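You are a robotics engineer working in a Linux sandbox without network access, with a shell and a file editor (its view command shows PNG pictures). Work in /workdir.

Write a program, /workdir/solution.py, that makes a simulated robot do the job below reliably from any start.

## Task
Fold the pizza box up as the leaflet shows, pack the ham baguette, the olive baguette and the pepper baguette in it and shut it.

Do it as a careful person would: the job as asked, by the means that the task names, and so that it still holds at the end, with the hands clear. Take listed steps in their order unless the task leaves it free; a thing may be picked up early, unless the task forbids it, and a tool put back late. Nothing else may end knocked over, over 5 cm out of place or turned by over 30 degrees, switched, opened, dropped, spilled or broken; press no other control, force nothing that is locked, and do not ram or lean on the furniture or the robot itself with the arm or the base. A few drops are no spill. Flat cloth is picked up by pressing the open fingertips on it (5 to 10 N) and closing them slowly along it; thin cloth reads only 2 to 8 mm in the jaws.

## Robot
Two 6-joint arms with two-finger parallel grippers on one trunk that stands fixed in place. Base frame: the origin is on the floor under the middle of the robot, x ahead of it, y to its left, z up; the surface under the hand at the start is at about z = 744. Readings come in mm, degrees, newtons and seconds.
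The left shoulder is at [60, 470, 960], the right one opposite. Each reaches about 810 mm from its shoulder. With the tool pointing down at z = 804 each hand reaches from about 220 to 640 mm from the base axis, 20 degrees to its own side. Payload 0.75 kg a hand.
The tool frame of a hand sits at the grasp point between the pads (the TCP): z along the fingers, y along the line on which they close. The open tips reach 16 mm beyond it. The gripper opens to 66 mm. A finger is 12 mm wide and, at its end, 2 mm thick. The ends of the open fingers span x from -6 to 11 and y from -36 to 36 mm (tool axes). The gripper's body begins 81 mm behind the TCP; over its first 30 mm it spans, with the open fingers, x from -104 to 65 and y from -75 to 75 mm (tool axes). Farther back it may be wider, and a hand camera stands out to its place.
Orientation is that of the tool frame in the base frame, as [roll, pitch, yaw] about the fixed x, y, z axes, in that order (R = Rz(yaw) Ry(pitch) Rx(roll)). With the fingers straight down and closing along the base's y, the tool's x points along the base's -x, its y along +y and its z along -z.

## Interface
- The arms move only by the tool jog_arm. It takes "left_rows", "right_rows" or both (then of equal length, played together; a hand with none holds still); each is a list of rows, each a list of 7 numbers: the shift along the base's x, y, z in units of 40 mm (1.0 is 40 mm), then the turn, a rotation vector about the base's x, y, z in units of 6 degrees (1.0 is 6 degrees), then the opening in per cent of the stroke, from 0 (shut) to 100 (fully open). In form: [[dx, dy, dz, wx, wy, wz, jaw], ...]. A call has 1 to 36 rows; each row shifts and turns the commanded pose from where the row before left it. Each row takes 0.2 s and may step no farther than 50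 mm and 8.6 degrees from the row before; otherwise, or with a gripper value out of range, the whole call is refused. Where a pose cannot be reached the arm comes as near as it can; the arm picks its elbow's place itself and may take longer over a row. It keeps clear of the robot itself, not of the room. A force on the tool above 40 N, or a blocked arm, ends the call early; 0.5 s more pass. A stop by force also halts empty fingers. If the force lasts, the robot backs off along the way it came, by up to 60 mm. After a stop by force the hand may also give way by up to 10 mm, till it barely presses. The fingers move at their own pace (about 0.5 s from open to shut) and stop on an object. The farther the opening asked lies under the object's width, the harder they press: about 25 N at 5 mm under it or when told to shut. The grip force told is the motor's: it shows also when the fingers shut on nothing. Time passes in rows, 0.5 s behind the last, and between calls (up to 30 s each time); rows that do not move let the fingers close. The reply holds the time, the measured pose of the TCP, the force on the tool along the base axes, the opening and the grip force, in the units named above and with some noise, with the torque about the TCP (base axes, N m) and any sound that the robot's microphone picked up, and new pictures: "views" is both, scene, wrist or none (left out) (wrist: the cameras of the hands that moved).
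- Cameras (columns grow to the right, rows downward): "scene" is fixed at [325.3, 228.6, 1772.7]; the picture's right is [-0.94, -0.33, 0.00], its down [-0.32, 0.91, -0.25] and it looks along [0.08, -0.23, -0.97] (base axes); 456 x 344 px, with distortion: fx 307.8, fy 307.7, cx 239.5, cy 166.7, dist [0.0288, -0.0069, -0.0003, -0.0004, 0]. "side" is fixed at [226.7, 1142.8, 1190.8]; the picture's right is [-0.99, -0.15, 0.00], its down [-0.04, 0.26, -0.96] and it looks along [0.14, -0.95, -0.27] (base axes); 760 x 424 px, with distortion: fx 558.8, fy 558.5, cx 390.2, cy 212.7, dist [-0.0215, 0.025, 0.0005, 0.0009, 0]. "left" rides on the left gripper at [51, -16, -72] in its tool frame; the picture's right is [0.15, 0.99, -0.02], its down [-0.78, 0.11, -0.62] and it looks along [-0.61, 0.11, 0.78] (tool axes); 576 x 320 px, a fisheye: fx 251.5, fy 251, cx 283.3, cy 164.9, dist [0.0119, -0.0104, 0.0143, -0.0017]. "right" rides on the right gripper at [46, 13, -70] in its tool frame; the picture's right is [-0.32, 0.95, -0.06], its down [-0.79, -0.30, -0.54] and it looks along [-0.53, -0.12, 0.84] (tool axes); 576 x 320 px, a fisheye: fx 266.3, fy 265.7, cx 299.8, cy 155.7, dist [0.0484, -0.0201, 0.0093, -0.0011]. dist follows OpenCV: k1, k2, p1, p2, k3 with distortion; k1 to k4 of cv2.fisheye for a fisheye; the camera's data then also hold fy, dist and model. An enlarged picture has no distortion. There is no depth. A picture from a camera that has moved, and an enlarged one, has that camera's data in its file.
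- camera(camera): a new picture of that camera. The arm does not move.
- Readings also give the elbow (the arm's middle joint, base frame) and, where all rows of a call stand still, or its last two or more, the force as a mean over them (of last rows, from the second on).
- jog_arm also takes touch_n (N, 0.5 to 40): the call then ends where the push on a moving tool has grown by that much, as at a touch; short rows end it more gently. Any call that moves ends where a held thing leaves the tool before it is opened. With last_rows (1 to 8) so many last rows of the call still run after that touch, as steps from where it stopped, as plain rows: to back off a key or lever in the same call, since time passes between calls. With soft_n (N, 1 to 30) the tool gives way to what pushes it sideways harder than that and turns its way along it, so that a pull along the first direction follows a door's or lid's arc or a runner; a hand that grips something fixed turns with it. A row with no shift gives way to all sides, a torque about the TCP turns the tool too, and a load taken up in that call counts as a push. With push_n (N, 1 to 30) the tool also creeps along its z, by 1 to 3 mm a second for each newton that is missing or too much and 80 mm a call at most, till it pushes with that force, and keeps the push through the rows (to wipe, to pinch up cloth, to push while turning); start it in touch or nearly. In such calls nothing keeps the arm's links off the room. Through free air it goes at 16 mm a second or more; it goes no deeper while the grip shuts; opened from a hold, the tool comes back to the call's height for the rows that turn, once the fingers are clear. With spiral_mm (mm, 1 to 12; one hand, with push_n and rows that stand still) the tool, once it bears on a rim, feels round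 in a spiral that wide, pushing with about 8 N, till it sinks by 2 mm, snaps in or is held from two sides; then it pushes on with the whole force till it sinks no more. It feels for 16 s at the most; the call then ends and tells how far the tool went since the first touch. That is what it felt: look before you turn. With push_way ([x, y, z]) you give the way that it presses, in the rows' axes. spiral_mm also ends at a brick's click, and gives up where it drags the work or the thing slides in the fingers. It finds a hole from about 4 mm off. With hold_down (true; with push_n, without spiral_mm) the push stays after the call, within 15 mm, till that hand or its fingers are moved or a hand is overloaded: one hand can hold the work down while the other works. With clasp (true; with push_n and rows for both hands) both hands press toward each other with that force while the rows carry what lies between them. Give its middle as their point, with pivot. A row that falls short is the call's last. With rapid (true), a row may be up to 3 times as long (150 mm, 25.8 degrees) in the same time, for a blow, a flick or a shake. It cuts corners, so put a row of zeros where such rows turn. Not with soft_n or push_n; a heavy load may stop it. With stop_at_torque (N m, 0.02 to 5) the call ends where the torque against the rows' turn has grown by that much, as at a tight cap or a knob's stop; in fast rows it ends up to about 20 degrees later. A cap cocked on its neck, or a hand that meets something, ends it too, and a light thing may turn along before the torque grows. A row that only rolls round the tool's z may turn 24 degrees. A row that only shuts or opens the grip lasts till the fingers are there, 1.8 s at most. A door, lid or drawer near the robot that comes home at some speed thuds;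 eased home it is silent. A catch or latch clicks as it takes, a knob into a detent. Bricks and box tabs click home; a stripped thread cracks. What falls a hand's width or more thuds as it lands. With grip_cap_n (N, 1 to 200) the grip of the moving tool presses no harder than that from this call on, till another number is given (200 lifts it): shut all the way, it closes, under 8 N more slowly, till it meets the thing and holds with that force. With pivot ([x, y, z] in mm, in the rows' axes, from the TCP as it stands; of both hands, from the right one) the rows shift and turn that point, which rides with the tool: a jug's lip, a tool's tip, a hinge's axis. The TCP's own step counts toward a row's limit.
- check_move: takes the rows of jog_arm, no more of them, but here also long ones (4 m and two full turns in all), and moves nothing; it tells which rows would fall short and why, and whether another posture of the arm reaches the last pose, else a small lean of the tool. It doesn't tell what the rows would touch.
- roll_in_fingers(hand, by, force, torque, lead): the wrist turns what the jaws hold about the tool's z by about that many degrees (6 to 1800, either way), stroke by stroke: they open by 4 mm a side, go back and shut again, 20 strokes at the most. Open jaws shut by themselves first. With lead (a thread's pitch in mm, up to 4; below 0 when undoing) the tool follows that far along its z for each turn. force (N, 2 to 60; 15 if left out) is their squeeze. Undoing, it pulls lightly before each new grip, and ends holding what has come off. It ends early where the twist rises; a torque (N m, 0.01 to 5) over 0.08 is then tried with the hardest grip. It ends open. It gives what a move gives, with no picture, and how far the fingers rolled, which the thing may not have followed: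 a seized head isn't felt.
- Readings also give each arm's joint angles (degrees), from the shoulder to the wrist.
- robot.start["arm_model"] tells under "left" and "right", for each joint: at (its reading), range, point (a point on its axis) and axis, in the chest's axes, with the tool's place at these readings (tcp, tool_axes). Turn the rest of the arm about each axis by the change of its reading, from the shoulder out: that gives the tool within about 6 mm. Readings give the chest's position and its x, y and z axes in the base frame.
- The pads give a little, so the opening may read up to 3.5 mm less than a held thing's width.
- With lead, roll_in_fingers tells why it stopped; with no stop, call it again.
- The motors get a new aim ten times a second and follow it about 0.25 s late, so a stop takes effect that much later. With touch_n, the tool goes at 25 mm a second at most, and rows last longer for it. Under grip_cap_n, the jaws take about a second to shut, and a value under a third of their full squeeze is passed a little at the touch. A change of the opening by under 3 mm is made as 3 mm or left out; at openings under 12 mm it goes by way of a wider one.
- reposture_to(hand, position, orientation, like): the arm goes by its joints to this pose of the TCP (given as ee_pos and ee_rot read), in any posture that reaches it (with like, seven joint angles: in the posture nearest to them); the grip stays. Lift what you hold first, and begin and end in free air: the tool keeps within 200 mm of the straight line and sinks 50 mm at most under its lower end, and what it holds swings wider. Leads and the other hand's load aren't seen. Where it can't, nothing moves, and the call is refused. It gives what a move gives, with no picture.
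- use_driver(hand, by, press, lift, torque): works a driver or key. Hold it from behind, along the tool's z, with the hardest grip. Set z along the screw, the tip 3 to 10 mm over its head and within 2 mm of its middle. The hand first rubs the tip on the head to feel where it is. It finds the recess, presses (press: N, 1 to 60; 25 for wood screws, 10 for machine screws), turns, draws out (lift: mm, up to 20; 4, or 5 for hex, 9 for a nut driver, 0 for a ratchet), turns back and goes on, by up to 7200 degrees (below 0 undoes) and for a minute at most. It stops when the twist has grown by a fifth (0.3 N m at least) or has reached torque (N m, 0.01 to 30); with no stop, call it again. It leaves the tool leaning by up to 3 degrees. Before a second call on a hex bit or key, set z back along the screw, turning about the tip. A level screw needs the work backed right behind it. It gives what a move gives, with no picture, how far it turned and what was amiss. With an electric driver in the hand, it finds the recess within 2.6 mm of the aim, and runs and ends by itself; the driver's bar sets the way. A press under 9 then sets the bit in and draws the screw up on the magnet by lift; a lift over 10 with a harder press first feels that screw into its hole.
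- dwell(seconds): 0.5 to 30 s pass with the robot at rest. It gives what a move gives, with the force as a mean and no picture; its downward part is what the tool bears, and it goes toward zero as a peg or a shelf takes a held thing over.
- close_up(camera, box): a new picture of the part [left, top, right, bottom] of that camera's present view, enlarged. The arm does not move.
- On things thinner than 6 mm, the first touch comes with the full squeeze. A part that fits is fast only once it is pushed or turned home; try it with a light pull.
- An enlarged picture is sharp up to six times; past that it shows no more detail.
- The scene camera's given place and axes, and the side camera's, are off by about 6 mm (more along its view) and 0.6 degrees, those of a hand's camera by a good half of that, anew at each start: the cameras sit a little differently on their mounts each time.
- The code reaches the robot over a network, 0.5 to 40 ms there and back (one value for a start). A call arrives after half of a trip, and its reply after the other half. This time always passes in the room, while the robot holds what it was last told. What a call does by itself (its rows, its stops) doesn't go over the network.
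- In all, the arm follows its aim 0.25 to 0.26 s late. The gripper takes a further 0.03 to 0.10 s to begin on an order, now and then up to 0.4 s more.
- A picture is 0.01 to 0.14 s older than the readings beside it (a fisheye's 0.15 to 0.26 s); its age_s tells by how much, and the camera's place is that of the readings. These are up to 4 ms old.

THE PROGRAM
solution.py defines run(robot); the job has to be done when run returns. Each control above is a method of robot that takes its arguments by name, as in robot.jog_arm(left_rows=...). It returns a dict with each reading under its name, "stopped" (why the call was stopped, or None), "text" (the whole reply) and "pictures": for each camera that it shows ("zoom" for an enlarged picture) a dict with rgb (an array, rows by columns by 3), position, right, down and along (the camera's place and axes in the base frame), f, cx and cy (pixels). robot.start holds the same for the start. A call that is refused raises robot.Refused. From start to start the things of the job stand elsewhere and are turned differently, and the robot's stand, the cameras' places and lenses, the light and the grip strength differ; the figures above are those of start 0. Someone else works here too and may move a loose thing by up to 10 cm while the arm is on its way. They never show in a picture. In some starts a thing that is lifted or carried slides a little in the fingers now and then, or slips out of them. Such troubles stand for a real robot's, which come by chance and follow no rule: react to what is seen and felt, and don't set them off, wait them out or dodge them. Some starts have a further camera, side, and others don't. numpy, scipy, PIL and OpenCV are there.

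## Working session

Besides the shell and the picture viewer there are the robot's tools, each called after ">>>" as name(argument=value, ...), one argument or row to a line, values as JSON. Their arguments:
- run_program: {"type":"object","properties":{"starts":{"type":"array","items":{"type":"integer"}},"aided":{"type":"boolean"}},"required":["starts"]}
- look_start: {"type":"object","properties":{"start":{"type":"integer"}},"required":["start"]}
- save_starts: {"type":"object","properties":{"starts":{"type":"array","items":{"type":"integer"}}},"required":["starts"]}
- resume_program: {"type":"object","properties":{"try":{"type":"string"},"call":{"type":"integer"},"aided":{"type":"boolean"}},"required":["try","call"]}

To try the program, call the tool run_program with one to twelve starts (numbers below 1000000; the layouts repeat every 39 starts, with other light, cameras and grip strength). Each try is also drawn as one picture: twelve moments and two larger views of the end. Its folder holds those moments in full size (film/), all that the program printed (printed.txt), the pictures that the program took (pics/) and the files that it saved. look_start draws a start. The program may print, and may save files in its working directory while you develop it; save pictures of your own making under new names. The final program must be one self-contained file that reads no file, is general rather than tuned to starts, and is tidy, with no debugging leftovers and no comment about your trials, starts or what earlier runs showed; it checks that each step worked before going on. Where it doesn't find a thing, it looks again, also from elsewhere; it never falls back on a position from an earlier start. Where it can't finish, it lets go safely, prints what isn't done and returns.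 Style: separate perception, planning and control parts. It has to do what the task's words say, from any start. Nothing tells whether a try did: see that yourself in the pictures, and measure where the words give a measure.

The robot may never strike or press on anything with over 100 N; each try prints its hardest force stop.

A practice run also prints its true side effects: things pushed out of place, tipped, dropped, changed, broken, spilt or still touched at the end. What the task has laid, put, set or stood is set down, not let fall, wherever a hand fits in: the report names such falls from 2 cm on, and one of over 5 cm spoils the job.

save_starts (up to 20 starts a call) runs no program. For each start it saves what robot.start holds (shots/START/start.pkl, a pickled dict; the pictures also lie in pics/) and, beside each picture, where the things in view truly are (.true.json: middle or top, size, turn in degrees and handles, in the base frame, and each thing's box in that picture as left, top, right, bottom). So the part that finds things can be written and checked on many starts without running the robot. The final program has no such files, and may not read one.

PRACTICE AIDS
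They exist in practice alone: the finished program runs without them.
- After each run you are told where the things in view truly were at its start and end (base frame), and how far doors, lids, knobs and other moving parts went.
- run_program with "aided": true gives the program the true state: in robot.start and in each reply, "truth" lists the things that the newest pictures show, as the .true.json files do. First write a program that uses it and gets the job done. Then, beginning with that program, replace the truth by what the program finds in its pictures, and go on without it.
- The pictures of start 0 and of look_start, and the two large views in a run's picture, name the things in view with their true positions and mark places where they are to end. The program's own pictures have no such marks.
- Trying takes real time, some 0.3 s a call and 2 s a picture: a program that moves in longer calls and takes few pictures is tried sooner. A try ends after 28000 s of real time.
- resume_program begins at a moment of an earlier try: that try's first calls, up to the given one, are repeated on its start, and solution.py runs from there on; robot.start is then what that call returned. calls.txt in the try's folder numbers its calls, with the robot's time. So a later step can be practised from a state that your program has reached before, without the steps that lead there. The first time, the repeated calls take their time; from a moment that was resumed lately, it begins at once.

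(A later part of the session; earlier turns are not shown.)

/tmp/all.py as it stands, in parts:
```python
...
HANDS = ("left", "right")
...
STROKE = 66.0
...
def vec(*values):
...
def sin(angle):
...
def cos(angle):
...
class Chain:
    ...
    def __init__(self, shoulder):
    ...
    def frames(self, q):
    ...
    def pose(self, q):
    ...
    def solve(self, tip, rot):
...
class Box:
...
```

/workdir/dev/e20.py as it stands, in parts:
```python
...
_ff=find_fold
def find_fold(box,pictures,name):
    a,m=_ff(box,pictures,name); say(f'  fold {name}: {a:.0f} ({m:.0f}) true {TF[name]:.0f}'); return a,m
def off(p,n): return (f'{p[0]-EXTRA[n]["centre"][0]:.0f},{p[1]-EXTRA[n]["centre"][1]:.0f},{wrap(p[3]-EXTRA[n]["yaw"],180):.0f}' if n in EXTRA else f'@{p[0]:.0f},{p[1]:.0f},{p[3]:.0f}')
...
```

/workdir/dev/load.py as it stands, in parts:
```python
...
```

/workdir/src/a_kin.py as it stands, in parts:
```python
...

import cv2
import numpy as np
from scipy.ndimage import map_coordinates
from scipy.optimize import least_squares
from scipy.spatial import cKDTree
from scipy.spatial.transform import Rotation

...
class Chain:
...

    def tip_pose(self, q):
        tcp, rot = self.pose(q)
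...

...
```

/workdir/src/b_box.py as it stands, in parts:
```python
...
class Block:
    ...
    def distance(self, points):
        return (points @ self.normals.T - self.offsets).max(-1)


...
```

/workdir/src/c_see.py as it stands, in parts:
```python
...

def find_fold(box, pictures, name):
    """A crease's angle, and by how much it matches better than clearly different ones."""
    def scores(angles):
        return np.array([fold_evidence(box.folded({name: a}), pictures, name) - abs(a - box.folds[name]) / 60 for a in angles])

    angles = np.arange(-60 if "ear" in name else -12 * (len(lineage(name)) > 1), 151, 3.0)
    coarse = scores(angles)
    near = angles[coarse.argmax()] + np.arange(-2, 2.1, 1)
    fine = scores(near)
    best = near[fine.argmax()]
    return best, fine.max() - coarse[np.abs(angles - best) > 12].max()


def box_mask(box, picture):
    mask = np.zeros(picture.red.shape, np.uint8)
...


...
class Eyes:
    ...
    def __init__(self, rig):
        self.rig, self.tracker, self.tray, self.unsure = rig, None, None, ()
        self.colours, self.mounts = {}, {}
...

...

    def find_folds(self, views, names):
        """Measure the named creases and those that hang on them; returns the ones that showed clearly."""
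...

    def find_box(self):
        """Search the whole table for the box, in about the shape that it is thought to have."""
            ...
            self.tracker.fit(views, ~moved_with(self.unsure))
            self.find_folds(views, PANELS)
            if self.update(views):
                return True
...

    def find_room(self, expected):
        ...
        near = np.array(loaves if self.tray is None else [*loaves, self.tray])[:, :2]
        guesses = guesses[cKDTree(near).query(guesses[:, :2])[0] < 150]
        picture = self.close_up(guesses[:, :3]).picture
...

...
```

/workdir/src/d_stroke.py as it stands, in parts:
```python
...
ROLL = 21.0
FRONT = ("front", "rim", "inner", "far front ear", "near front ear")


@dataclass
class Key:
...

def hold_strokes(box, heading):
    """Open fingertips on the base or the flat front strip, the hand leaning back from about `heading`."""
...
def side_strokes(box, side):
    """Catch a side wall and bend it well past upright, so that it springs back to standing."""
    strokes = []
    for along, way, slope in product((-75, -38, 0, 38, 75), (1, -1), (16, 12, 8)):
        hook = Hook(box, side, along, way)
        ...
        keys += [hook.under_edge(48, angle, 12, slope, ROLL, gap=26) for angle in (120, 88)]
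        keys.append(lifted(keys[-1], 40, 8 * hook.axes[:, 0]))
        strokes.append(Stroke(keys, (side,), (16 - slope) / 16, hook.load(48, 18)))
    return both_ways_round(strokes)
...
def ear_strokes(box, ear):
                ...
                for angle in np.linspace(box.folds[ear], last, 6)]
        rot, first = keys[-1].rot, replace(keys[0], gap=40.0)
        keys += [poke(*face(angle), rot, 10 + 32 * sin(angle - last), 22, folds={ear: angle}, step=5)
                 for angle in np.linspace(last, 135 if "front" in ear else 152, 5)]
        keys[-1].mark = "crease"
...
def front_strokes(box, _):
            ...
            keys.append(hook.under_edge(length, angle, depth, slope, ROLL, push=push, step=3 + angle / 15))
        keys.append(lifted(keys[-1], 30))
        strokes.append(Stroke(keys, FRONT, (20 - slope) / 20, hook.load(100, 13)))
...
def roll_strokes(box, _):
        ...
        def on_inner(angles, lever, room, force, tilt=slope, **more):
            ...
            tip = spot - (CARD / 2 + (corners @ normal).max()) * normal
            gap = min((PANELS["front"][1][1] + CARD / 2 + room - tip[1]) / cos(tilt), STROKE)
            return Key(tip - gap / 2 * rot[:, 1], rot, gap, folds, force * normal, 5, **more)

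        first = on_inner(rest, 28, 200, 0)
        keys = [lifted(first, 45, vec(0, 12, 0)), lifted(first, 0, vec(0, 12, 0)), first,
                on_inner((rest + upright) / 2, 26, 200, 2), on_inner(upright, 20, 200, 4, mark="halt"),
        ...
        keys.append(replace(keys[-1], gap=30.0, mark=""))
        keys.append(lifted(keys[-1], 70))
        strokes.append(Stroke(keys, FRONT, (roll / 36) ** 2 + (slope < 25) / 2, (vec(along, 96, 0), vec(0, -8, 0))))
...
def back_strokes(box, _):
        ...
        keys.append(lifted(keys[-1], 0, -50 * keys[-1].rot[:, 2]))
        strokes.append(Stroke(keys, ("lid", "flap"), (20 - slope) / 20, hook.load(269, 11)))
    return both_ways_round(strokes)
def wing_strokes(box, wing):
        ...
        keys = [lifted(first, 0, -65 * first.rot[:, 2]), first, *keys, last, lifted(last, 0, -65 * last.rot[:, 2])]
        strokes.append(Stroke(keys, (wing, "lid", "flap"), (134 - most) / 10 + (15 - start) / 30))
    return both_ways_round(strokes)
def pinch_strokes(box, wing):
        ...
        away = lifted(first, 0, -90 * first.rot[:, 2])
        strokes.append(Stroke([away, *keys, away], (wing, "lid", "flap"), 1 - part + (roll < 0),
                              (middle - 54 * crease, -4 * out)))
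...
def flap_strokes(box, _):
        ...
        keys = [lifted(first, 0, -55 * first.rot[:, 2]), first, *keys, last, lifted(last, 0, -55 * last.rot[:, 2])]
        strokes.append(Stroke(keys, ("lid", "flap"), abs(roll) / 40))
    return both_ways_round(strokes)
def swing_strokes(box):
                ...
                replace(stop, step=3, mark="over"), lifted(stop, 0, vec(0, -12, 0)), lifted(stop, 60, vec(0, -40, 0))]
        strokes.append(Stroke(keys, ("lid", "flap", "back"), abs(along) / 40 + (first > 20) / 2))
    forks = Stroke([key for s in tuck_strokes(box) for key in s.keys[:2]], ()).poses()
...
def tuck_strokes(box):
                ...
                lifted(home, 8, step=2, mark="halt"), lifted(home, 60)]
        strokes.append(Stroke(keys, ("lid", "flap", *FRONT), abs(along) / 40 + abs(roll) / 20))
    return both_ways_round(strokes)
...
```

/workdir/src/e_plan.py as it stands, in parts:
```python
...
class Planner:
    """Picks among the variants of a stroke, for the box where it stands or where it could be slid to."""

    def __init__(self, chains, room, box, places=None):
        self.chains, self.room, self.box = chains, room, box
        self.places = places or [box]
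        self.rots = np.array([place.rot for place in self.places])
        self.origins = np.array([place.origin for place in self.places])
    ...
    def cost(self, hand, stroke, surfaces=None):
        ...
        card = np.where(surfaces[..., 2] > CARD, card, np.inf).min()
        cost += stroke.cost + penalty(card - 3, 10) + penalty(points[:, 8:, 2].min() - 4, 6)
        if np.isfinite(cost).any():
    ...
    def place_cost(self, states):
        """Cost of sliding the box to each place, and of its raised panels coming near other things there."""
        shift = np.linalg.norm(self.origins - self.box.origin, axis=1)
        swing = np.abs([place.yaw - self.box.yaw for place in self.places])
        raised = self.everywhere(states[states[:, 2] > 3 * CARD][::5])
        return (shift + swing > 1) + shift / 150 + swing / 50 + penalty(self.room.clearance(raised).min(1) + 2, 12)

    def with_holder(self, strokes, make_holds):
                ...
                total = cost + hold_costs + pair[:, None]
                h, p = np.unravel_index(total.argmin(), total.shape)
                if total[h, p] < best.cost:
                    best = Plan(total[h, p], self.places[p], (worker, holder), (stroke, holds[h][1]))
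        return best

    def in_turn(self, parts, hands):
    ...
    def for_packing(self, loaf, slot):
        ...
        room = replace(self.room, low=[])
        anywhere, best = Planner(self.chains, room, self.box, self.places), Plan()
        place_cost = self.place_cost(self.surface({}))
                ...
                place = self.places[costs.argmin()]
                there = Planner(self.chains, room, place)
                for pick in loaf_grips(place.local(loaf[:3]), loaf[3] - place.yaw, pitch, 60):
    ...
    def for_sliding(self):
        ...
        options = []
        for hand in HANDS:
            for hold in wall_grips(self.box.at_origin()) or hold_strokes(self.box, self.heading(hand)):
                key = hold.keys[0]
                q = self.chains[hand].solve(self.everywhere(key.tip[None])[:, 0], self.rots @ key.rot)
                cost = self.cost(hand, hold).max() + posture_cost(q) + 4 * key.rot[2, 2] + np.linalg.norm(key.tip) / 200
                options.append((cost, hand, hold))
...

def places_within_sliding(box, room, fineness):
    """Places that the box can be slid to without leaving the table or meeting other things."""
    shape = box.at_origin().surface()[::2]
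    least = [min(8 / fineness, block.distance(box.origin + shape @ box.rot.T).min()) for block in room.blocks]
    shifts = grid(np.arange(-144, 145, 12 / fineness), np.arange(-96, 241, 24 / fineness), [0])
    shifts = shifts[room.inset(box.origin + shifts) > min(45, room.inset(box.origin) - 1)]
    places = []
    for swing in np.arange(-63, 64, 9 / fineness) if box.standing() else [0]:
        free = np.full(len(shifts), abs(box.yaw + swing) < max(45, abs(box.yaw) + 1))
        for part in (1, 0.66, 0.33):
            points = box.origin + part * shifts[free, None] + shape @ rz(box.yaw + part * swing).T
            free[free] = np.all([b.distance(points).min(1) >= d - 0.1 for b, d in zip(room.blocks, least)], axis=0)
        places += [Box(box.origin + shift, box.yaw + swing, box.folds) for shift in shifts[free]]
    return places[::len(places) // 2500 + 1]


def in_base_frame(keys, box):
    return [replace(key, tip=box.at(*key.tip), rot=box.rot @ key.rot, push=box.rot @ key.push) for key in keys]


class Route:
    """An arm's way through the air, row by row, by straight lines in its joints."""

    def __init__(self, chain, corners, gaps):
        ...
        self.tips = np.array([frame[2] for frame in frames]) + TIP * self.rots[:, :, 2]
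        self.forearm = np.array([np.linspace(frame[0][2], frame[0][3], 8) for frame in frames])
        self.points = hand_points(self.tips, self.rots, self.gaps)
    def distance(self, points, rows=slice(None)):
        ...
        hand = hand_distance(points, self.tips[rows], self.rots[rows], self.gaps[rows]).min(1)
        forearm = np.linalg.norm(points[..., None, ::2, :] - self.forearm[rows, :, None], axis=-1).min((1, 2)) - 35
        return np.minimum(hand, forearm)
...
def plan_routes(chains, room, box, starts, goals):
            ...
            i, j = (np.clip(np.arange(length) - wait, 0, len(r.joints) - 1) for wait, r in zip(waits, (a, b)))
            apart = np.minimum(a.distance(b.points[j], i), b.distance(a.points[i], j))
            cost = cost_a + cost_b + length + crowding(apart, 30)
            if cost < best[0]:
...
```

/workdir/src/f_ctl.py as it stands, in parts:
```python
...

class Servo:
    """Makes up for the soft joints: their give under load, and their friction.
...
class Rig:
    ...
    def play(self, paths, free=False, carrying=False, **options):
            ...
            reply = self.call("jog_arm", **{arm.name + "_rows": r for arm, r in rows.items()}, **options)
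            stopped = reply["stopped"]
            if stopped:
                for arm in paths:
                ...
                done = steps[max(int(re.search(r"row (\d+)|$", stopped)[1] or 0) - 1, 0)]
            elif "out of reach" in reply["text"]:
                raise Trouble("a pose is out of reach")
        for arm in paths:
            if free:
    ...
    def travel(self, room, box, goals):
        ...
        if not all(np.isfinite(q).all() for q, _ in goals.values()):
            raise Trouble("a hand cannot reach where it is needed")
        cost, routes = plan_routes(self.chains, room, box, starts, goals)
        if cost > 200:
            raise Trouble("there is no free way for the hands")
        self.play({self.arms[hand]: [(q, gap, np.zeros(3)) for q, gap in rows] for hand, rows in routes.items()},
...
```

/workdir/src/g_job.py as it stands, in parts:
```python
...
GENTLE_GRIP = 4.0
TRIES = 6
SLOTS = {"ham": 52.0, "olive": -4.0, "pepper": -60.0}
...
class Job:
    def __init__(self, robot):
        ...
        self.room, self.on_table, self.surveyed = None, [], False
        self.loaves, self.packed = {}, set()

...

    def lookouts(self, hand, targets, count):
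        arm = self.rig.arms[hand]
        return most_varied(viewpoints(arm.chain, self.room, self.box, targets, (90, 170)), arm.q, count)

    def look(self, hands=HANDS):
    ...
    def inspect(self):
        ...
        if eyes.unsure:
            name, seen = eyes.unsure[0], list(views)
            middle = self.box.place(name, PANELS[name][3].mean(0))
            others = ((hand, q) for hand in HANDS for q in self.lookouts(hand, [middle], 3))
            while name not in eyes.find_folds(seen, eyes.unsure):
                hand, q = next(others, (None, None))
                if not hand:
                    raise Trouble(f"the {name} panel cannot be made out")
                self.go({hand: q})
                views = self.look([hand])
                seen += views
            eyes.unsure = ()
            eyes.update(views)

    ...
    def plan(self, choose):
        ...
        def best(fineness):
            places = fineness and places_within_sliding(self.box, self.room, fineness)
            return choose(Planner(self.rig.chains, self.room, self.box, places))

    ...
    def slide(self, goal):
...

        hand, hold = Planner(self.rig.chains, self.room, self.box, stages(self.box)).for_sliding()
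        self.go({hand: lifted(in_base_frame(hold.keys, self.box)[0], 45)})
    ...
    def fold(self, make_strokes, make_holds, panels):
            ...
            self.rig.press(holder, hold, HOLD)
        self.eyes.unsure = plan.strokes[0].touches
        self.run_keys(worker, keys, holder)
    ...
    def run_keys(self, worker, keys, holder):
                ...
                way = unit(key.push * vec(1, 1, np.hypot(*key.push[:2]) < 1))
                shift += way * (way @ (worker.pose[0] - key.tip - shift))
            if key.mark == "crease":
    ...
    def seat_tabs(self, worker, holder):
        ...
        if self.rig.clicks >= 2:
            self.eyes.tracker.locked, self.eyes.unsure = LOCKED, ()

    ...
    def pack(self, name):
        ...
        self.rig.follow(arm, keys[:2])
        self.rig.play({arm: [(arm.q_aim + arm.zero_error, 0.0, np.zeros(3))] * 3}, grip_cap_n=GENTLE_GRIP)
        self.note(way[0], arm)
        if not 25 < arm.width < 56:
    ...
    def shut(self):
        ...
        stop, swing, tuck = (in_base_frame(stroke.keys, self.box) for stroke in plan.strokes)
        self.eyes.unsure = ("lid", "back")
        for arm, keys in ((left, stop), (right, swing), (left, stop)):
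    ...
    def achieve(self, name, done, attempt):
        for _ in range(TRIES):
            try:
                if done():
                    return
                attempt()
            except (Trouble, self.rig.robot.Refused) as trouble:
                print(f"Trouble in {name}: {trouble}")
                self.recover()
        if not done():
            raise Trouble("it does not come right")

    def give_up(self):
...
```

```bash
cd /workdir && cat dev/ed.py && cp -r src old/src_v3 && cat > /tmp/e.py <<'E'
from dev.ed import *
sub('c_see','''def find_fold(box, pictures, name):
    """A crease's angle, and by how much it matches better than clearly different ones."""
    def scores(angles):
        return np.array([fold_evidence(box.folded({name: a}), pictures, name) - abs(a - box.folds[name]) / 60 for a in angles])

    angles = np.arange(-60 if "ear" in name else -12 * (len(lineage(name)) > 1), 151, 3.0)
    coarse = scores(angles)
    near = angles[coarse.argmax()] + np.arange(-2, 2.1, 1)
    fine = scores(near)
    best = near[fine.argmax()]
    return best, fine.max() - coarse[np.abs(angles - best) > 12].max()
''','''def find_fold(box, pictures, name, spans):
    """A crease's angle within its span, and by how much that matches better than clearly different ones.

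    A wall and the long panel that hangs on it can only be told together, so both angles are given for those.
    """
    names = [crease for crease in (name, {"front": "rim", "back": "lid"}.get(name)) if crease in spans]

    def scores(options):
        evidence = [fold_evidence(box.folded(dict(zip(names, angles))), pictures, name) for angles in options]
        return evidence - np.abs(options - [box.folds[crease] for crease in names]).sum(1) / 60

    options = grid(*(np.arange(*spans[crease], step) for crease, step in zip(names, (5, 2) if names[1:] else [3])))
    coarse = scores(options)
    near = options[coarse.argmax()] + grid(*[range(-2, 3)] * len(names))
    fine = scores(near)
    best = near[fine.argmax()]
    return dict(zip(names, best)), fine.max() - coarse[np.abs((options - best).sum(1)) > 12].max()
''')
E
python3 /tmp/e.py 2>&1 || PYTHONPATH=. python3 /tmp/e.py
cat > dev/foldtest.py <<'E'
exec(open('/workdir/dev/rec.py').read())
def planned(u,before):
    t=u[0]
    if t in('far','near'): return {t:(150,86),t+' front ear':(-40,-20),t+' back ear':(-40,-20)}
    if 'ear' in t: return {t:(150,85)}
    if t=='front': return {'front':(92,45),'rim':(20,0)} if before['front']<10 else {'front':(90,90),'rim':(90,90),'inner':(90,90)}
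    if u==('lid','back'): return {'back':(90,89),'lid':(90,91),'flap':(98,87)}
    if 'wing' in t: return {t:(160,80),'back':(before['back'],)*2}
    if before['back']<10: return {'back':(91,53),'lid':(12,1)}
    return {'flap':(92,50),'back':(before['back'],)*2}
for run in sys.argv[1:]:
  R=records(run); before=R[0]['TF']; t0=time.time(); out=[]; last=None
  for r in R:
    u=tuple(r['unsure'])
    if not u: before=r['TF']; last=None; continue
    if last: continue
    last=u; P=planned(u,before); T,V=setup(r); T.assume_folds(before); T.assume_folds({n:p[1] for n,p in P.items()})
    moved=moved_with([*u,*P]); spans={n:(min(before[n],P.get(n,[before[n]])[0])-15,max(before[n],P.get(n,[before[n]])[0])+16) for n in compress(PANELS,moved)}
    T.predict(); T.fit(V,~moved); [T.place_camera(v) for v in V]
    for n in spans:
        if n in T.locked: continue
        a,m=find_fold(T.box,[v.picture for v in V],n,spans)
        if m>1.5: T.assume_folds(a)
        if m<3.5 or any(abs(v-r['TF'][k])>4 for k,v in a.items()): out.append(' '.join(f"{''.join(w[:1 if ' ' in k else 3] for w in k.split())}{r['TF'][k]:.0f}{v-r['TF'][k]:+.0f}" for k,v in a.items())+f"({m:.0f})")
    out.append('|')
  print(run,*out,round(time.time()-t0))
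E
(./py dev/foldtest.py 052_start0 052_start4 052_start8 > /tmp/f1.txt 2>&1 &  ./py dev/foldtest.py 052_start12 052_start34 052_start37 > /tmp/f2.txt 2>&1; wait); cat /tmp/f1.txt /tmp/f2.txt
```

```text
def sub(f,*pairs):
    f='/workdir/'+(f if '/' in f else 'src/'+f); s=open(f).read()
    for a,b in zip(pairs[::2],pairs[1::2]):
        assert s.count(a)==1,(f,s.count(a),a); s=s.replace(a,b)
    open(f,'w').write(s)
def cut(f,a,b,new):
    f='/workdir/'+(f if '/' in f else 'src/'+f); s=open(f).read(); i=s.index(a); j=s.index(b,i+1) if b else len(s)
    open(f,'w').write(s[:i]+new+s[j:])
Traceback (most recent call last):
  File "/tmp/e.py", line 2, in <module>
    sub('c_see','''def find_fold(box, pictures, name):
    ~~~^^^^^^^^^^^^^^^^^^^^^^^^^^^^^^^^^^^^^^^^^^^^^^^
  File "/workdir/dev/ed.py", line 2, in sub
    f='/workdir/'+(f if '/' in f else 'src/'+f); s=open(f).read()
                                                   ~~~~^^^
FileNotFoundError: [Errno 2] No such file or directory: '/workdir/src/c_see'
Traceback (most recent call last):
  File "/workdir/dev/foldtest.py", line 22, in <module>
    a,m=find_fold(T.box,[v.picture for v in V],n,spans)
        ~~~~~~~~~^^^^^^^^^^^^^^^^^^^^^^^^^^^^^^^^^^^^^^
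TypeError: find_fold() takes 3 positional arguments but 4 were given
Traceback (most recent call last):
  File "/workdir/dev/foldtest.py", line 22, in <module>
    a,m=find_fold(T.box,[v.picture for v in V],n,spans)
        ~~~~~~~~~^^^^^^^^^^^^^^^^^^^^^^^^^^^^^^^^^^^^^^
TypeError: find_fold() takes 3 positional arguments but 4 were givenTraceback (most recent call last):
  File "/tmp/e.py", line 2, in <module>
    sub('c_see','''def find_fold(box, pictures, name):
    ~~~^^^^^^^^^^^^^^^^^^^^^^^^^^^^^^^^^^^^^^^^^^^^^^^
        """A crease's angle, and by how much it matches better than clearly different ones."""
        ^^^^^^^^^^^^^^^^^^^^^^^^^^^^^^^^^^^^^^^^^^^^^^^^^^^^^^^^^^^^^^^^^^^^^^^^^^^^^^^^^^^^^^
    ...<25 lines>...
        return dict(zip(names, best)), fine.max() - coarse[np.abs((options - best).sum(1)) > 12].max()
        ^^^^^^^^^^^^^^^^^^^^^^^^^^^^^^^^^^^^^^^^^^^^^^^^^^^^^^^^^^^^^^^^^^^^^^^^^^^^^^^^^^^^^^^^^^^^^^
    ''')
    ^^^^
  File "/workdir/dev/ed.py", line 2, in sub
    f='/workdir/'+(f if '/' in f else 'src/'+f); s=open(f).read()
                                                   ~~~~^^^
FileNotFoundError: [Errno 2] No such file or directory: '/workdir/src/c_see'
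```

```bash
cd /workdir && sed -i "s/'src\/'+f)/'src\/'+f.removesuffix('.py')+'.py')/" dev/ed.py && ./py /tmp/e.py; (./py dev/foldtest.py 052_start0 052_start4 052_start8 > /tmp/f1.txt 2>&1 &  ./py dev/foldtest.py 052_start12 052_start34 052_start37 > /tmp/f2.txt 2>&1; wait); cat /tmp/f1.txt /tmp/f2.txt
```

```text
052_start0 far0+16(3) ffe0-20(1) fbe0-6(2) | | nea1+4(1) nfe0-1(3) nbe0+5(1) | nfe-14+16(3) | | | ffe77-1(2) | nbe79+3(1) | | bac35+1 lid10-4(78) lid10-4(83) nw0-9(2) | | bac35-0 lid9-5(69) lid9-5(69) | nw148-59(23) | fw155-67(19) | bac28-6 lid10+3(67) fw155+9(3) | fla86-17(8) fw88-12(21) nw88-10(18) | 17
052_start4 fbe-36+0(3) | nea85+9(11) nfe-7-8(5) nbe-8-6(5) | | | ffe78+11(0) nfe72-4(3) | fro57+37 rim8+80(3) rim8+80(5) inn4+86(4) ffe82+12(5) nfe85+4(4) | fro48+15 rim7+89(7) rim7+87(12) inn4+86(5) ffe87+2(1) nfe82+7(1) | fro48+14 rim7+89(9) rim7+88(12) inn4+86(4) ffe87+1(1) nfe82+7(1) | fro48+14 rim7+89(5) rim7+87(12) inn4+86(5) ffe87-4(1) nfe82+6(1) | fro48+14 rim7+89(6) rim7+87(12) inn4+86(5) ffe87-4(1) nfe82+7(1) | 12
052_start8 fbe-35-1(3) | nea87-5(8) nfe-13-4(1) | | | | fro19+71 rim20+75(6) rim20+75(7) inn1+88(6) ffe74+16(2) nfe72+0(0) | fro20+72 rim20+74(5) rim20+74(7) inn1+89(7) ffe74+17(3) nfe72+16(3) | fro20+71 rim20+75(4) rim20+75(7) inn1+89(6) ffe74+17(3) nfe72+17(3) | fro20+71 rim20+75(5) rim20+75(7) inn1+88(6) ffe74+17(3) nfe72+15(3) | fro20+72 rim20+74(3) rim20+74(6) inn1+88(6) ffe74+17(2) nfe72+17(3) | fro20+71 rim20+75(5) rim20+75(8) inn1+88(7) ffe74+17(3) nfe72+16(3) | 12
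052_start12 nea90-10(12) nfe-23+0(1) nbe-23+4(8) | far87+5(12) | | nfe74-10(6) | fro25+4 rim26-7(7) rim26-7(44) ffe73-2(1) | | | bac34+0 lid9-10(128) lid9-10(138) | 8
052_start34 fbe-15-2(1) | | | | ffe76-2(0) | | nbe35+1(2) | 4
052_start37 | nfe0+1(2) | nfe0+0(2) | | ffe71-0(3) | | nfe76+4(2) | | | bac35+2 lid10-13(103) lid10-13(129) nw0+2(1) | 8
```

```bash
cd /workdir && ./part 052_start34 268 290 330 | grep -v "fold \|room"; cat > /tmp/a.py <<'E'
exec(open('/workdir/dev/rec.py').read())
np.set_printoptions(precision=0,suppress=True)
def skel(h,q):
    P,_,tcp,rot=CH[h].frames(q); return np.r_[np.linspace(P[2],P[3],16),np.linspace(P[3],tcp-81*rot[:,2],7)[1:]]
for run in sorted(glob.glob('/workdir/runs/052*')):
    L=pickle.load(open(run+'/log.pkl','rb')); out=[]
    for i,e in enumerate(L):
        if e['name']!='jog_arm': continue
        a,b=(skel(h,e['st'][h]['q_read']) for h in HANDS); D=np.linalg.norm(a[:,None]-b,axis=2)
        out.append((round(D.min()),i+1,tuple(int(v) for v in np.unravel_index(D.argmin(),D.shape)),'other arm' in e['text']))
    print(run[-7:],sorted(out)[:5],[o for o in out if o[3]])
E
./py /tmp/a.py
```

```text
272 s187/194 r67/68 d 0 -2 0 -1 
 plan near back ear P=1 0.6s 4.5 [356. -16.] -8 left sc0.1 [-102. -124.] hold [50. 0.] [0. 0.]
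277 s149/151 l93/95 r32/36 d 0 -3 0 -1 
 # 280 ['left hand out of reach, approached as far as the arm can: row 25 (row 25: the arm would meet the other arm; short by 21 mm and 2 degrees)']
Trouble in turning the back ears in: a pose is out of reach
283 s213/217 d -1 -2 0 0 near back ear:-15/35
289 s212/217 l0/0 r0/0 d -1 -2 0 0 near back ear:-15/35
_start0 [(141, 277, (21, 21), False), (146, 147, (21, 21), False), (146, 148, (21, 21), False), (147, 146, (21, 21), False), (147, 149, (21, 21), False)] []
start12 [(134, 247, (20, 21), False), (138, 246, (20, 21), False), (139, 119, (21, 20), False), (139, 120, (21, 20), False), (139, 121, (21, 20), False)] []
start34 [(83, 278, (16, 8), False), (83, 279, (16, 8), False), (91, 273, (15, 8), False), (109, 280, (15, 7), True), (117, 281, (15, 7), False)] [(109, 280, (15, 7), True)]
start37 [(152, 320, (21, 21), False), (152, 349, (21, 21), False), (155, 142, (21, 20), False), (158, 166, (21, 20), False), (158, 167, (21, 20), False)] []
_start4 [(158, 259, (15, 15), False), (159, 143, (21, 21), False), (160, 140, (21, 21), False), (160, 141, (21, 21), False), (160, 142, (21, 21), False)] []
_start8 [(122, 100, (21, 19), False), (122, 102, (21, 19), False), (122, 103, (21, 19), False), (123, 99, (21, 19), False), (123, 101, (21, 19), False)] []
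```

```bash
cd /workdir && cat > /tmp/a.py <<'E'
import pickle,glob,numpy as np
np.set_printoptions(precision=0,suppress=True)
for run,n in (('052_start0',60),('052_start0',121),('052_start4',199)):
    L=pickle.load(open(f'/workdir/runs/{run}/log.pkl','rb'))
    for i in range(n-3,n+1):
        e=L[i-1]
        if e['name']=='jog_arm': print(run[-2:],i,*[f"{h[0]} F{np.array(e[h+'_contact_force'])} p{e['st'][h]['push']} at{e['st'][h]['pose'][0]}" for h in('left','right')],e['extra']['pizza box']['centre'][:2])
mx=[]
for run in sorted(glob.glob('/workdir/runs/052*')):
    L=pickle.load(open(run+'/log.pkl','rb'))
    print(run[-7:],[(i+1,h[0],round(np.linalg.norm(e[h+'_contact_force'])),round(np.linalg.norm(e['st'][h]['push']))) for i,e in enumerate(L) for h in('left','right') if e['name']=='jog_arm' and np.linalg.norm(e[h+'_contact_force'])>34][:12])
E
python3 /tmp/a.py | tr -s ' '
```

```text
t0 57 l F[-6. 7. 24.] p[ -0. -0. -22.] at[ 350. -164. 747.] r F[-21. -15. 0.] p[0. 0. 0.] at[ 509. -147. 790.] [390.0, -94.0]
t0 58 l F[-7. 16. 24.] p[ -0. -0. -22.] at[ 350. -164. 747.] r F[ 1. 1. 10.] p[ 0. 0. -5.] at[ 511. -149. 748.] [390.0, -94.0]
t0 59 l F[-11. -7. 20.] p[ 18. 2. -22.] at[ 352. -164. 747.] r F[35. 17. -4.] p[-18. -2. -3.] at[ 508. -149. 748.] [391.0, -94.0]
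t0 60 l F[ 0. -5. 1.] p[ 18. 2. -22.] at[ 352. -165. 748.] r F[-1. -0. 4.] p[-18. -2. -2.] at[ 509. -148. 748.] [391.0, -95.0]
t0 118 l F[-8. 17. 12.] p[ 0. 0. -5.] at[323. -60. 753.] r F[-4. -2. 22.] p[ -0. -0. -22.] at[ 432. -114. 748.] [441.0, -48.0]
t0 119 l F[-20. 25. 8.] p[18. -3. -3.] at[328. -62. 753.] r F[13. -4. 22.] p[-18. 3. -22.] at[ 432. -114. 748.] [441.0, -48.0]
t0 120 l F[-9. -8. -1.] p[18. -3. -2.] at[327. -62. 757.] r F[13. -4. 23.] p[-18. 3. -22.] at[ 432. -114. 747.] [441.0, -48.0]
t0 121 l F[0. 1. 5.] p[18. -3. -2.] at[328. -64. 757.] r F[-2. -1. 4.] p[-18. 3. -22.] at[ 432. -114. 748.] [442.0, -48.0]
t4 199 l F[-2. 6. -1.] p[0. 0. 0.] at[245. -7. 810.] r F[ 3. -2. 5.] p[ 0. 0. -6.] at[ 321. -195. 750.] [341.0, -125.0]
_start0 [(59, 'r', 39, 18)]
start12 []
start34 []
start37 []
_start4 [(210, 'r', 38, 6)]
_start8 [(60, 'r', 37, 18), (96, 'l', 35, 18), (192, 'r', 34, 26)]
```

```bash
cd /workdir && cat > /tmp/e.py <<'E'
from dev.ed import *
cut('c_see','def find_fold(','def box_mask','''def find_fold(box, pictures, name, spans):
    """A crease's angle within its span, and by how much that matches better than clearly different ones.

    A wall can only be told together with the strip that hangs on it, so that strip's angles are given too.
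    """
    strip = {"front": ("rim", "inner"), "back": ("lid",)}.get(name, ())
    names, columns = (name, *strip), [0] + [1] * len(strip)

    def scores(options):
        evidence = [fold_evidence(box.folded(dict(zip(names, angles))), pictures, name) for angles in options]
        return evidence - np.abs(options - [box.folds[crease] for crease in names]).mean(1) / 60

    steps = (5, 2) if strip else (3,)
    options = grid(*(np.arange(*spans[crease], step) for crease, step in zip(names, steps)))[:, columns]
    coarse = scores(options)
    near = options[coarse.argmax()] + grid(*[range(-2, 3)] * len(steps))[:, columns]
    fine = scores(near)
    best = near[fine.argmax()]
    return dict(zip(names, best)), fine.max() - coarse[np.abs((options - best).sum(1)) > 12].max()


''')
cut('c_see','    def find_folds(','    def find_box','''    def expect(self, *strokes):
        """Note the creases that strokes will move, the chief one first, with the span that each may be left in."""
        box, keys = self.tracker.box, [key for stroke in strokes for key in stroke.keys]
        self.unsure = {}
        for name in (strokes[0].touches[0], *compress(PANELS, moved_with(strokes[0].touches))):
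            angles = [box.folds[name], *(key.folds[name] for key in keys if name in key.folds)]
            self.unsure[name] = min(angles) - 18, max(angles) + 15

    def find_folds(self, views, spans):
        """Measure creases, each within its span; returns the ones that showed clearly."""
        clear = []
        for name in PANELS:
            if name in spans and name not in (*self.tracker.locked, *clear):
                folds, margin = find_fold(self.tracker.box, [view.picture for view in views], name, spans)
                if margin > 3.5:
                    self.tracker.assume_folds(folds)
                    clear += folds
        return clear

''')
sub('c_see','rig, None, None, ()','rig, None, None, {}',
'''            self.find_folds(views, PANELS)
''','''            self.find_folds(views, {name: (-15, angle + 30) for name, angle in list(box.folds.items())[1:]} | self.unsure)
''')
sub('g_job','name, seen = eyes.unsure[0], list(views)','name, seen = next(iter(eyes.unsure)), list(views)',
'''            others = ((hand, q) for hand in HANDS for q in self.lookouts(hand, [middle], 3))
            while name not in eyes.find_folds(seen, eyes.unsure):
                hand, q = next(others, (None, None))
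                if not hand:
                    raise Trouble(f"the {name} panel cannot be made out")
                self.go({hand: q})
                views = self.look([hand])
                seen += views
            eyes.unsure = ()
''','''            others = self.looks_at([middle], 3)
            while name not in eyes.find_folds(seen, eyes.unsure) and (more := next(others, None)):
                views = more
                seen += more
            eyes.unsure = {}
''','''        for hand in HANDS:
            for q in self.lookouts(hand, [self.box.at(0, y) for y in (-230, -80, 70)], 5):
                self.go({hand: q})
                eyes.learn_colours(self.look([hand])[-1])
''','''        for views in self.looks_at([self.box.at(0, y) for y in (-230, -80, 70)], 5):
            eyes.learn_colours(views[-1])
''','''    def lookouts(self, hand, targets, count):
        arm = self.rig.arms[hand]
        return most_varied(viewpoints(arm.chain, self.room, self.box, targets, (90, 170)), arm.q, count)
''','''    def looks_at(self, targets, count):
        """Look at targets from so many places with each hand, giving the views from one place after another."""
        for hand, arm in self.rig.arms.items():
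            for q in most_varied(viewpoints(arm.chain, self.room, self.box, targets, (90, 170)), arm.q, count):
                with suppress(NoWay):
                    self.go({hand: q})
                    yield self.look([hand])
''','self.eyes.unsure = plan.strokes[0].touches','self.eyes.expect(plan.strokes[0])',
'LOCKED, ()','LOCKED, {}','self.eyes.unsure = ("lid", "back")','self.eyes.expect(*plan.strokes[1:])',
'shift += way * (way @ (worker.pose[0] - key.tip - shift))','shift += way * np.clip(way @ (worker.pose[0] - key.tip - shift), -8, 7)',
'TRIES = 6','TRIES = 8',
'''        self.rig.play({arm: [(arm.q_aim + arm.zero_error, 0.0, np.zeros(3))] * 3}, grip_cap_n=GENTLE_GRIP)
''','''        for ease in (0, 3, 6):
            if arm.width > 54:
                self.rig.follow(arm, [lifted(way[0], ease, step=25)] * 3, grip_cap_n=GENTLE_GRIP)
''')
sub('f_ctl','''class Servo:''','''class NoWay(Trouble):
    """The hands cannot get to where they are wanted, and have not moved."""


class Servo:''','raise Trouble("a hand cannot reach where','raise NoWay("a hand cannot reach where','raise Trouble("there is no free','raise NoWay("there is no free',
'''            stopped = reply["stopped"]
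''','''            stopped = reply["stopped"] or "out of reach" in reply["text"] and "a pose is out of reach"
''','''            elif "out of reach" in reply["text"]:
                raise Trouble("a pose is out of reach")
''','')
sub('d_stroke','''"near front ear")

''','''"near front ear")
LID = ("back", "lid", "flap")

''','''        keys.append(lifted(keys[-1], 40, 8 * hook.axes[:, 0]))
''','''        keys.append(lifted(keys[-1], 40, 8 * hook.axes[:, 0], folds=rest))
''','''so that it springs back to standing."""
    strokes = []
''','''so that it springs back to standing; its ears splay."""
    strokes, rest = [], {side: 88, side + " front ear": -20, side + " back ear": -20}
''','135 if "front" in ear','147 if "front" in ear','replace(keys[0], gap=40.0)\n        keys += [poke','replace(keys[0], gap=48.0)\n        keys += [poke',
'Stroke(keys, ("lid", "flap"), (20','Stroke(keys, LID, (20','Stroke(keys, (wing, "lid", "flap")','Stroke(keys, (wing, *LID)','away], (wing, "lid", "flap")','away], (wing, *LID)',
'Stroke(keys, ("lid", "flap"), abs','Stroke(keys, LID[::-1], abs','("lid", "flap", "back")','LID','("lid", "flap", *FRONT)','(*LID, *FRONT)',
'''room - tip[1]) / cos(tilt), STROKE)
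''','''room - tip[1]) / cos(tilt), (tip[2] - 14) / sin(slope), STROKE)
''' if 0 else '''room - tip[1]) / cos(tilt), STROKE)
            gap = min(gap, max(tip[2] - 16, 0) / (sin(tilt) + 1e-6)) if tilt else gap
''','''lifted(first, 45, vec(0, 12, 0)), lifted(first, 0, vec(0, 12, 0)), first,''','''lifted(first, 45, vec(0, 27, 0)), lifted(first, -7, vec(0, 27, 0)), lifted(first, -4, step=5),''',
'keys.append(lifted(keys[-1], 70))','keys.append(lifted(keys[-1], 100))')
E
./py /tmp/e.py; python3 --version; grep -n "out of reach" -r runs/*/out.txt | head -3 | cut -c1-400; python3 - <<'E'
import pickle
L=pickle.load(open('/workdir/runs/052_start34/log.pkl','rb'))
print(L[279]['text'][:600])
E
```

```text
Python 3.13.15
runs/015_start12/out.txt:3:  # 5 ["left hand out of reach, approached as far as the arm can: row 13 (row 13: the arm can't take that pose from this posture; short by 14.0 mm and 5.0 degrees)"]
runs/019_start12/out.txt:1:  # 15 ['left hand out of reach, approached as far as the arm can: row 1 (row 1: joint 2 at its end (1 is at the shoulder); short by 22.0 mm and 2.0 degrees)']
runs/052_start34/out.txt:123:  # 280 ['left hand out of reach, approached as far as the arm can: row 25 (row 25: the arm would meet the other arm; short by 21.0 mm and 2.0 degrees)']
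time: 562.0
left_ee_pos: [282.0, -100.0, 793.8]
left_ee_rot: [178.2, 18.6, 160.3]
left_contact_force: [-7.7, 23.1, 2.2]
left_wrist_torque: [-0.28, 0.02, -0.07]
left_grip_width: 9.9
left_gripper_force: 0.4
left_joint angles: [73.9, 59.1, 0.0, 46.4, -17.6, 66.0, 60.4]
left_elbow: [140.0, 193.0, 1063.0]
left hand out of reach, approached as far as the arm can: row 25 (row 25: the arm would meet the other arm; short by 21.0 mm and 2.0 degrees)
right_ee_pos: [404.3, -18.0, 765.8]
right_ee_rot: [-179.4, 2.2, 171.7]
right_contact_force: [-10.9, -15.2, 23.9]
right_wrist_torque: [-0.29, 0.11, -0.04]
ri
```

```bash
cd /workdir && cat > /tmp/e.py <<'E'
from dev.ed import *
sub('d_stroke','''            gap = min(gap, max(tip[2] - 16, 0) / (sin(tilt) + 1e-6)) if tilt else gap
''','''            if tilt:
                gap = np.clip((tip[2] - 16) / sin(tilt), 0, gap)
''','keys.append(lifted(keys[-1], 30))','keys.append(lifted(keys[-1], 30, folds={"front": 38, "rim": 6, "inner": 6}))')
sub('a_kin','''    def tip_pose(self, q):''','''    def bones(self, q):
        """Points along the forearm and on into the hand."""
        points, _, tcp, _ = self.frames(q)
        return np.r_[np.linspace(points[2], points[3], 9), np.linspace(points[3], tcp, 6)[1:3]]

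    def tip_pose(self, q):''')
sub('e_plan','''    def __init__(self, chains, room, box, places=None):
        self.chains, self.room, self.box = chains, room, box
        self.places = places or [box]
''','''    def __init__(self, chains, room, box, places=None, whim=0.0):
        self.chains, self.room, self.box, self.whim = chains, room, box, whim
        self.slides = places or {box: 0.0}
        self.places = list(self.slides)
''','''or where it could be slid to."""
''','''or where it could be slid to.

    `places` gives the cost of sliding it to each; `whim` lets chance choose among variants that are about as good.
    """
''','cost += stroke.cost + penalty(card - 3, 10) + penalty(points[:, 8:, 2].min() - 4, 6)',
'cost += stroke.cost + self.whim * random() + penalty(card - 3, 10) + penalty(points[:, 8:, 2].min() - 4, 6)',
'''        shift = np.linalg.norm(self.origins - self.box.origin, axis=1)
        swing = np.abs([place.yaw - self.box.yaw for place in self.places])
''','','return (shift + swing > 1) + shift / 150 + swing / 50 + penalty','return list(self.slides.values()) + penalty',
'''                h, p = np.unravel_index(total.argmin(), total.shape)
                if total[h, p] < best.cost:
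                    best = Plan(total[h, p], self.places[p], (worker, holder), (stroke, holds[h][1]))
        return best
''','''                for h in np.argsort(total.min(1))[:30]:
                    plan = Plan(total[h].min(), self.places[total[h].argmin()], (worker, holder), (stroke, holds[h][1]))
                    if plan < best:
                        best = min(best, replace(plan, cost=plan.cost + penalty(self.arms_apart(plan) - 88, 25)))
        return best

    def arms_apart(self, plan):
        """The least distance between the middles of the two arms, in a plan's two strokes."""
        bones = []
        for hand, stroke in zip(plan.hands, plan.strokes):
            chain, (tips, rots, _) = self.chains[hand], Stroke(in_base_frame(stroke.keys, plan.box), ()).poses()
            bones.append(np.concatenate([chain.bones(q) for q in chain.solve(tips, rots)]))
        return cdist(*bones).min()
''','Planner(self.chains, room, self.box, self.places), Plan()','Planner(self.chains, room, self.box, self.slides), Plan()',
'there = Planner(self.chains, room, place)','there = Planner(self.chains, room, place, whim=self.whim)',
'self.forearm = np.array([np.linspace(frame[0][2], frame[0][3], 8) for frame in frames])','self.bones = np.array([chain.bones(q) for q in self.joints])',
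'self.forearm[rows, :, None]','self.bones[rows, :9, None]',
'''            apart = np.minimum(a.distance(b.points[j], i), b.distance(a.points[i], j))
''','''            apart = np.minimum.reduce([a.distance(b.points[j], i), b.distance(a.points[i], j),
                                       [cdist(*bones).min() - 80 for bones in zip(a.bones[i], b.bones[j])]])
''')
cut('e_plan','def places_within_sliding','def in_base_frame','''def places_within_sliding(box, room, fineness):
    """Places that the box can be slid to without leaving the table or meeting other things, with the cost of each."""
    shape = box.at_origin().surface()

    def clearances(moves):
        points = posed(shape, np.r_[box.origin, box.yaw] + moves)
        return np.stack([block.distance(points).min(-1) for block in room.blocks], -1)

    swings = np.arange(-63, 64, 9 / fineness) if box.standing() else [0]
    moves = grid(np.arange(-144, 145, 12 / fineness), np.arange(-96, 241, 24 / fineness), [0], swings)
    moves = moves[(room.inset(box.origin + moves[:, :3]) > min(45, room.inset(box.origin) - 1))
                  & (np.abs(box.yaw + moves[:, 3]) < max(45, abs(box.yaw) + 1))]
    first = clearances(np.zeros(4))
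    least = np.minimum(8 / fineness, first - 0.1)
    moves = np.concatenate([some[(clearances(some) > least).all(1)] for some in np.array_split(moves, 40)])
    moves = moves[::len(moves) // 2500 + 1]
    on_way = np.min([clearances(part * moves) for part in np.linspace(1, 0, 12, endpoint=False)], axis=0)
    free, risk = (on_way > least - 2).all(1), (np.minimum(first, 20) - on_way).max(1, initial=0) / 20
    costs = 1 + np.linalg.norm(moves[:, :2], axis=1) / 150 + np.abs(moves[:, 3]) / 50 + 2 * risk ** 2
    return {Box(box.origin + move[:3], box.yaw + move[3], box.folds): cost for move, cost in zip(moves[free], costs[free])}


''')
sub('a_kin','from scipy.spatial import cKDTree\n','from scipy.spatial.distance import cdist\n','product\n\nimport cv2','product\nfrom random import random\n\nimport cv2')
sub('c_see','cKDTree(near).query(guesses[:, :2])[0] < 150','cdist(guesses[:, :2], near).min(1) < 150')
sub('g_job','self.loaves, self.packed = {}, set()','self.loaves, self.packed, self.whim = {}, set(), 0.0','self.room, self.box, places))','self.room, self.box, places, self.whim))',
'self.box, stages(self.box)).for_sliding()','self.box, dict.fromkeys(stages(self.box), 0.0), self.whim).for_sliding()',
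'''        for _ in range(TRIES):
            try:
                if done():
                    return
                attempt()
            except (Trouble, self.rig.robot.Refused) as trouble:
                print(f"Trouble in {name}: {trouble}")
                self.recover()
        if not done():
            raise Trouble("it does not come right")
''','''        """Try at a step till it is seen to be done; later tries differ from the first ones."""
        upset = False
        for count in range(TRIES + 1):
            try:
                if upset:
                    self.recover()
                self.whim, upset = 1.0 * (upset or count > 1), False
                if done():
                    return
                if count < TRIES:
                    attempt()
            except (Trouble, self.rig.robot.Refused) as trouble:
                print(f"Trouble in {name}: {trouble}")
                upset = True
        raise Trouble("it does not come right")
''')
sub('dev/e20.py','''def find_fold(box,pictures,name):
    a,m=_ff(box,pictures,name); say(f'  fold {name}: {a:.0f} ({m:.0f}) true {TF[name]:.0f}'); return a,m''','''def find_fold(box,pictures,name,sp):
    a,m=_ff(box,pictures,name,sp); say(f'  fold {name}: {a[name]:.0f} ({m:.0f}) true {TF[name]:.0f}',*(f'{k} {v:.0f}/{TF[k]:.0f}' for k,v in list(a.items())[1:])); return a,m''')
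E
./py /tmp/e.py; cat > /tmp/a.py <<'E'
exec(open('/workdir/dev/why.py').read())
for n in (8,4):
  for f in (1,3):
    t=time.time(); P=places_within_sliding(box_of(n,dict(FLAT,far=85)),room_of(n),f); print(n,f,len(P),time.time()-t)
E
./py /tmp/a.py
```

```text
8 1 281 1.4990384578704834
8 3 2281 24.550021648406982
4 1 218 1.1695802211761475
4 3 2147 23.02996301651001
```

```bash
cd /workdir && cat > /tmp/e.py <<'E'
from dev.ed import *
sub('b_box','return (points @ self.normals.T - self.offsets).max(-1)','return (self.normals @ points.reshape(-1, 3).T - self.offsets[:, None]).max(0).reshape(points.shape[:-1])')
sub('e_plan','''    def clearances(moves):
        points = posed(shape, np''','''    def clearances(moves, thinning=1):
        points = posed(shape[::thinning], np''','(clearances(some) > least)','(clearances(some, 5) > least)')
E
./py /tmp/e.py; ./py /tmp/a.py; ls runs/052_start34/pics | grep -c . ; grep -n "room" runs/052_start34/out.txt | cut -c1-60 | head -20; ls runs/052_start34/pics | head -12
```

```text
8 1 294 0.2616100311279297
8 3 1914 2.2022526264190674
4 1 223 0.15297985076904297
4 3 1709 1.9352753162384033
258
3:5 room 2s -14,-2,-1 20,49,-90 164 h-16,-4,0 o-15,-5,-0 p-1
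18:52 room 2s -6,-4,-1 33,54,90 164 h-2,-0,-0 o-2,-0,-1 p-2,
31:80 room 2s -4,-4,-1 34,53,90 164 h-1,-1,-0 o-1,-1,-1 p-1,
38:93 room 2s -4,8,-1 33,53,90 164 h-2,-1,-0 o-1,-1,-0 p-1,-
58:133 room 2s -4,-6,-2 36,53,90 164 h0,-1,-1 o0,-1,-1 p1,-0
64:146 room 2s -4,-6,-2 36,53,90 164 h1,-2,-1 o1,-1,-1 p1,-0
77:174 room 2s -5,-4,-2 36,53,90 164 h1,-2,-1 o1,-1,-1 p1,-1
90:196 room 2s -4,-6,-2 36,53,90 164 h1,-2,-1 o1,-1,-1 p1,-0
106:243 room 2s -4,-6,-2 36,53,90 164 h1,-2,-1 o1,-1,-1 p1,-
116:263 room 2s -5,-6,-2 36,53,90 164 h1,-2,-1 o1,-1,-1 p1,-
126:285 room 2s -4,-6,-1 36,53,90 164 h1,-1,-1 o1,-1,-1 p1,-
000_left.json
000_left.png
000_right.json
000_right.png
000_scene.json
000_scene.png
000_side.json
000_side.png
002_scene.json
002_scene.png
003_zoom.json
003_zoom.png
```

```bash
cd /workdir && cat dev/u.py | head -30; python3 mont.py /tmp/m.png 3 440 runs/052_start34/pics/005_zoom.png runs/052_start4/pics/005_zoom.png runs/052_start8/pics/005_zoom.png
```

```text
import pickle,json,numpy as np,cv2,os,sys
sys.path.insert(0,'/workdir')
from mont import mont
np.set_printoptions(precision=2,suppress=True,linewidth=170)
def start(i): return pickle.load(open(f'/workdir/shots/{i}/start.pkl','rb'))
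def truth(i):
    names={}
    for c in ('scene','side','left','right'):
        f=f'/workdir/shots/{i}/pics/000_{c}.true.json'
        if os.path.exists(f):
            for t in json.load(open(f))['things']: names[t['name']]=t
    return names
def boxpose(names):
    mid=np.array([np.array(names[n][k]) for n in names for k in('centre','pivot') if k in names[n] and 'pizza' in n and 'left' not in n and 'right' not in n])[:,:2]
    u,sv,vt=np.linalg.svd(mid-mid.mean(0)); ey=vt[0]*np.sign(vt[0][1])
    b=names['pizza box']
    z=(sum(b['foot_top_z'])+b['centre'][2])/3
    return np.array([*b['centre'][:2],z]),np.arctan2(-ey[0],ey[1])
def loadpic(f):
    p=json.load(open(f.replace('.png','.json')))
    for k in('position','right','down','along','dist'):
        if k in p:p[k]=np.array(p[k],float)
    p['rgb']=cv2.imread(f)[:,:,::-1].copy(); return p
def proj(p,X):
    d=np.asarray(X,float)-p['position']; x=d@p['right'];y=d@p['down'];z=d@p['along']
    m=p.get('model')
    if m=='fisheye':
        r=np.hypot(x,y)+1e-9; t=np.arctan2(r,z);k=p['dist']; td=t*(1+k[0]*t**2+k[1]*t**4+k[2]*t**6+k[3]*t**8); a=x/r*td;b=y/r*td
    else:
        a=x/z;b=y/z
```

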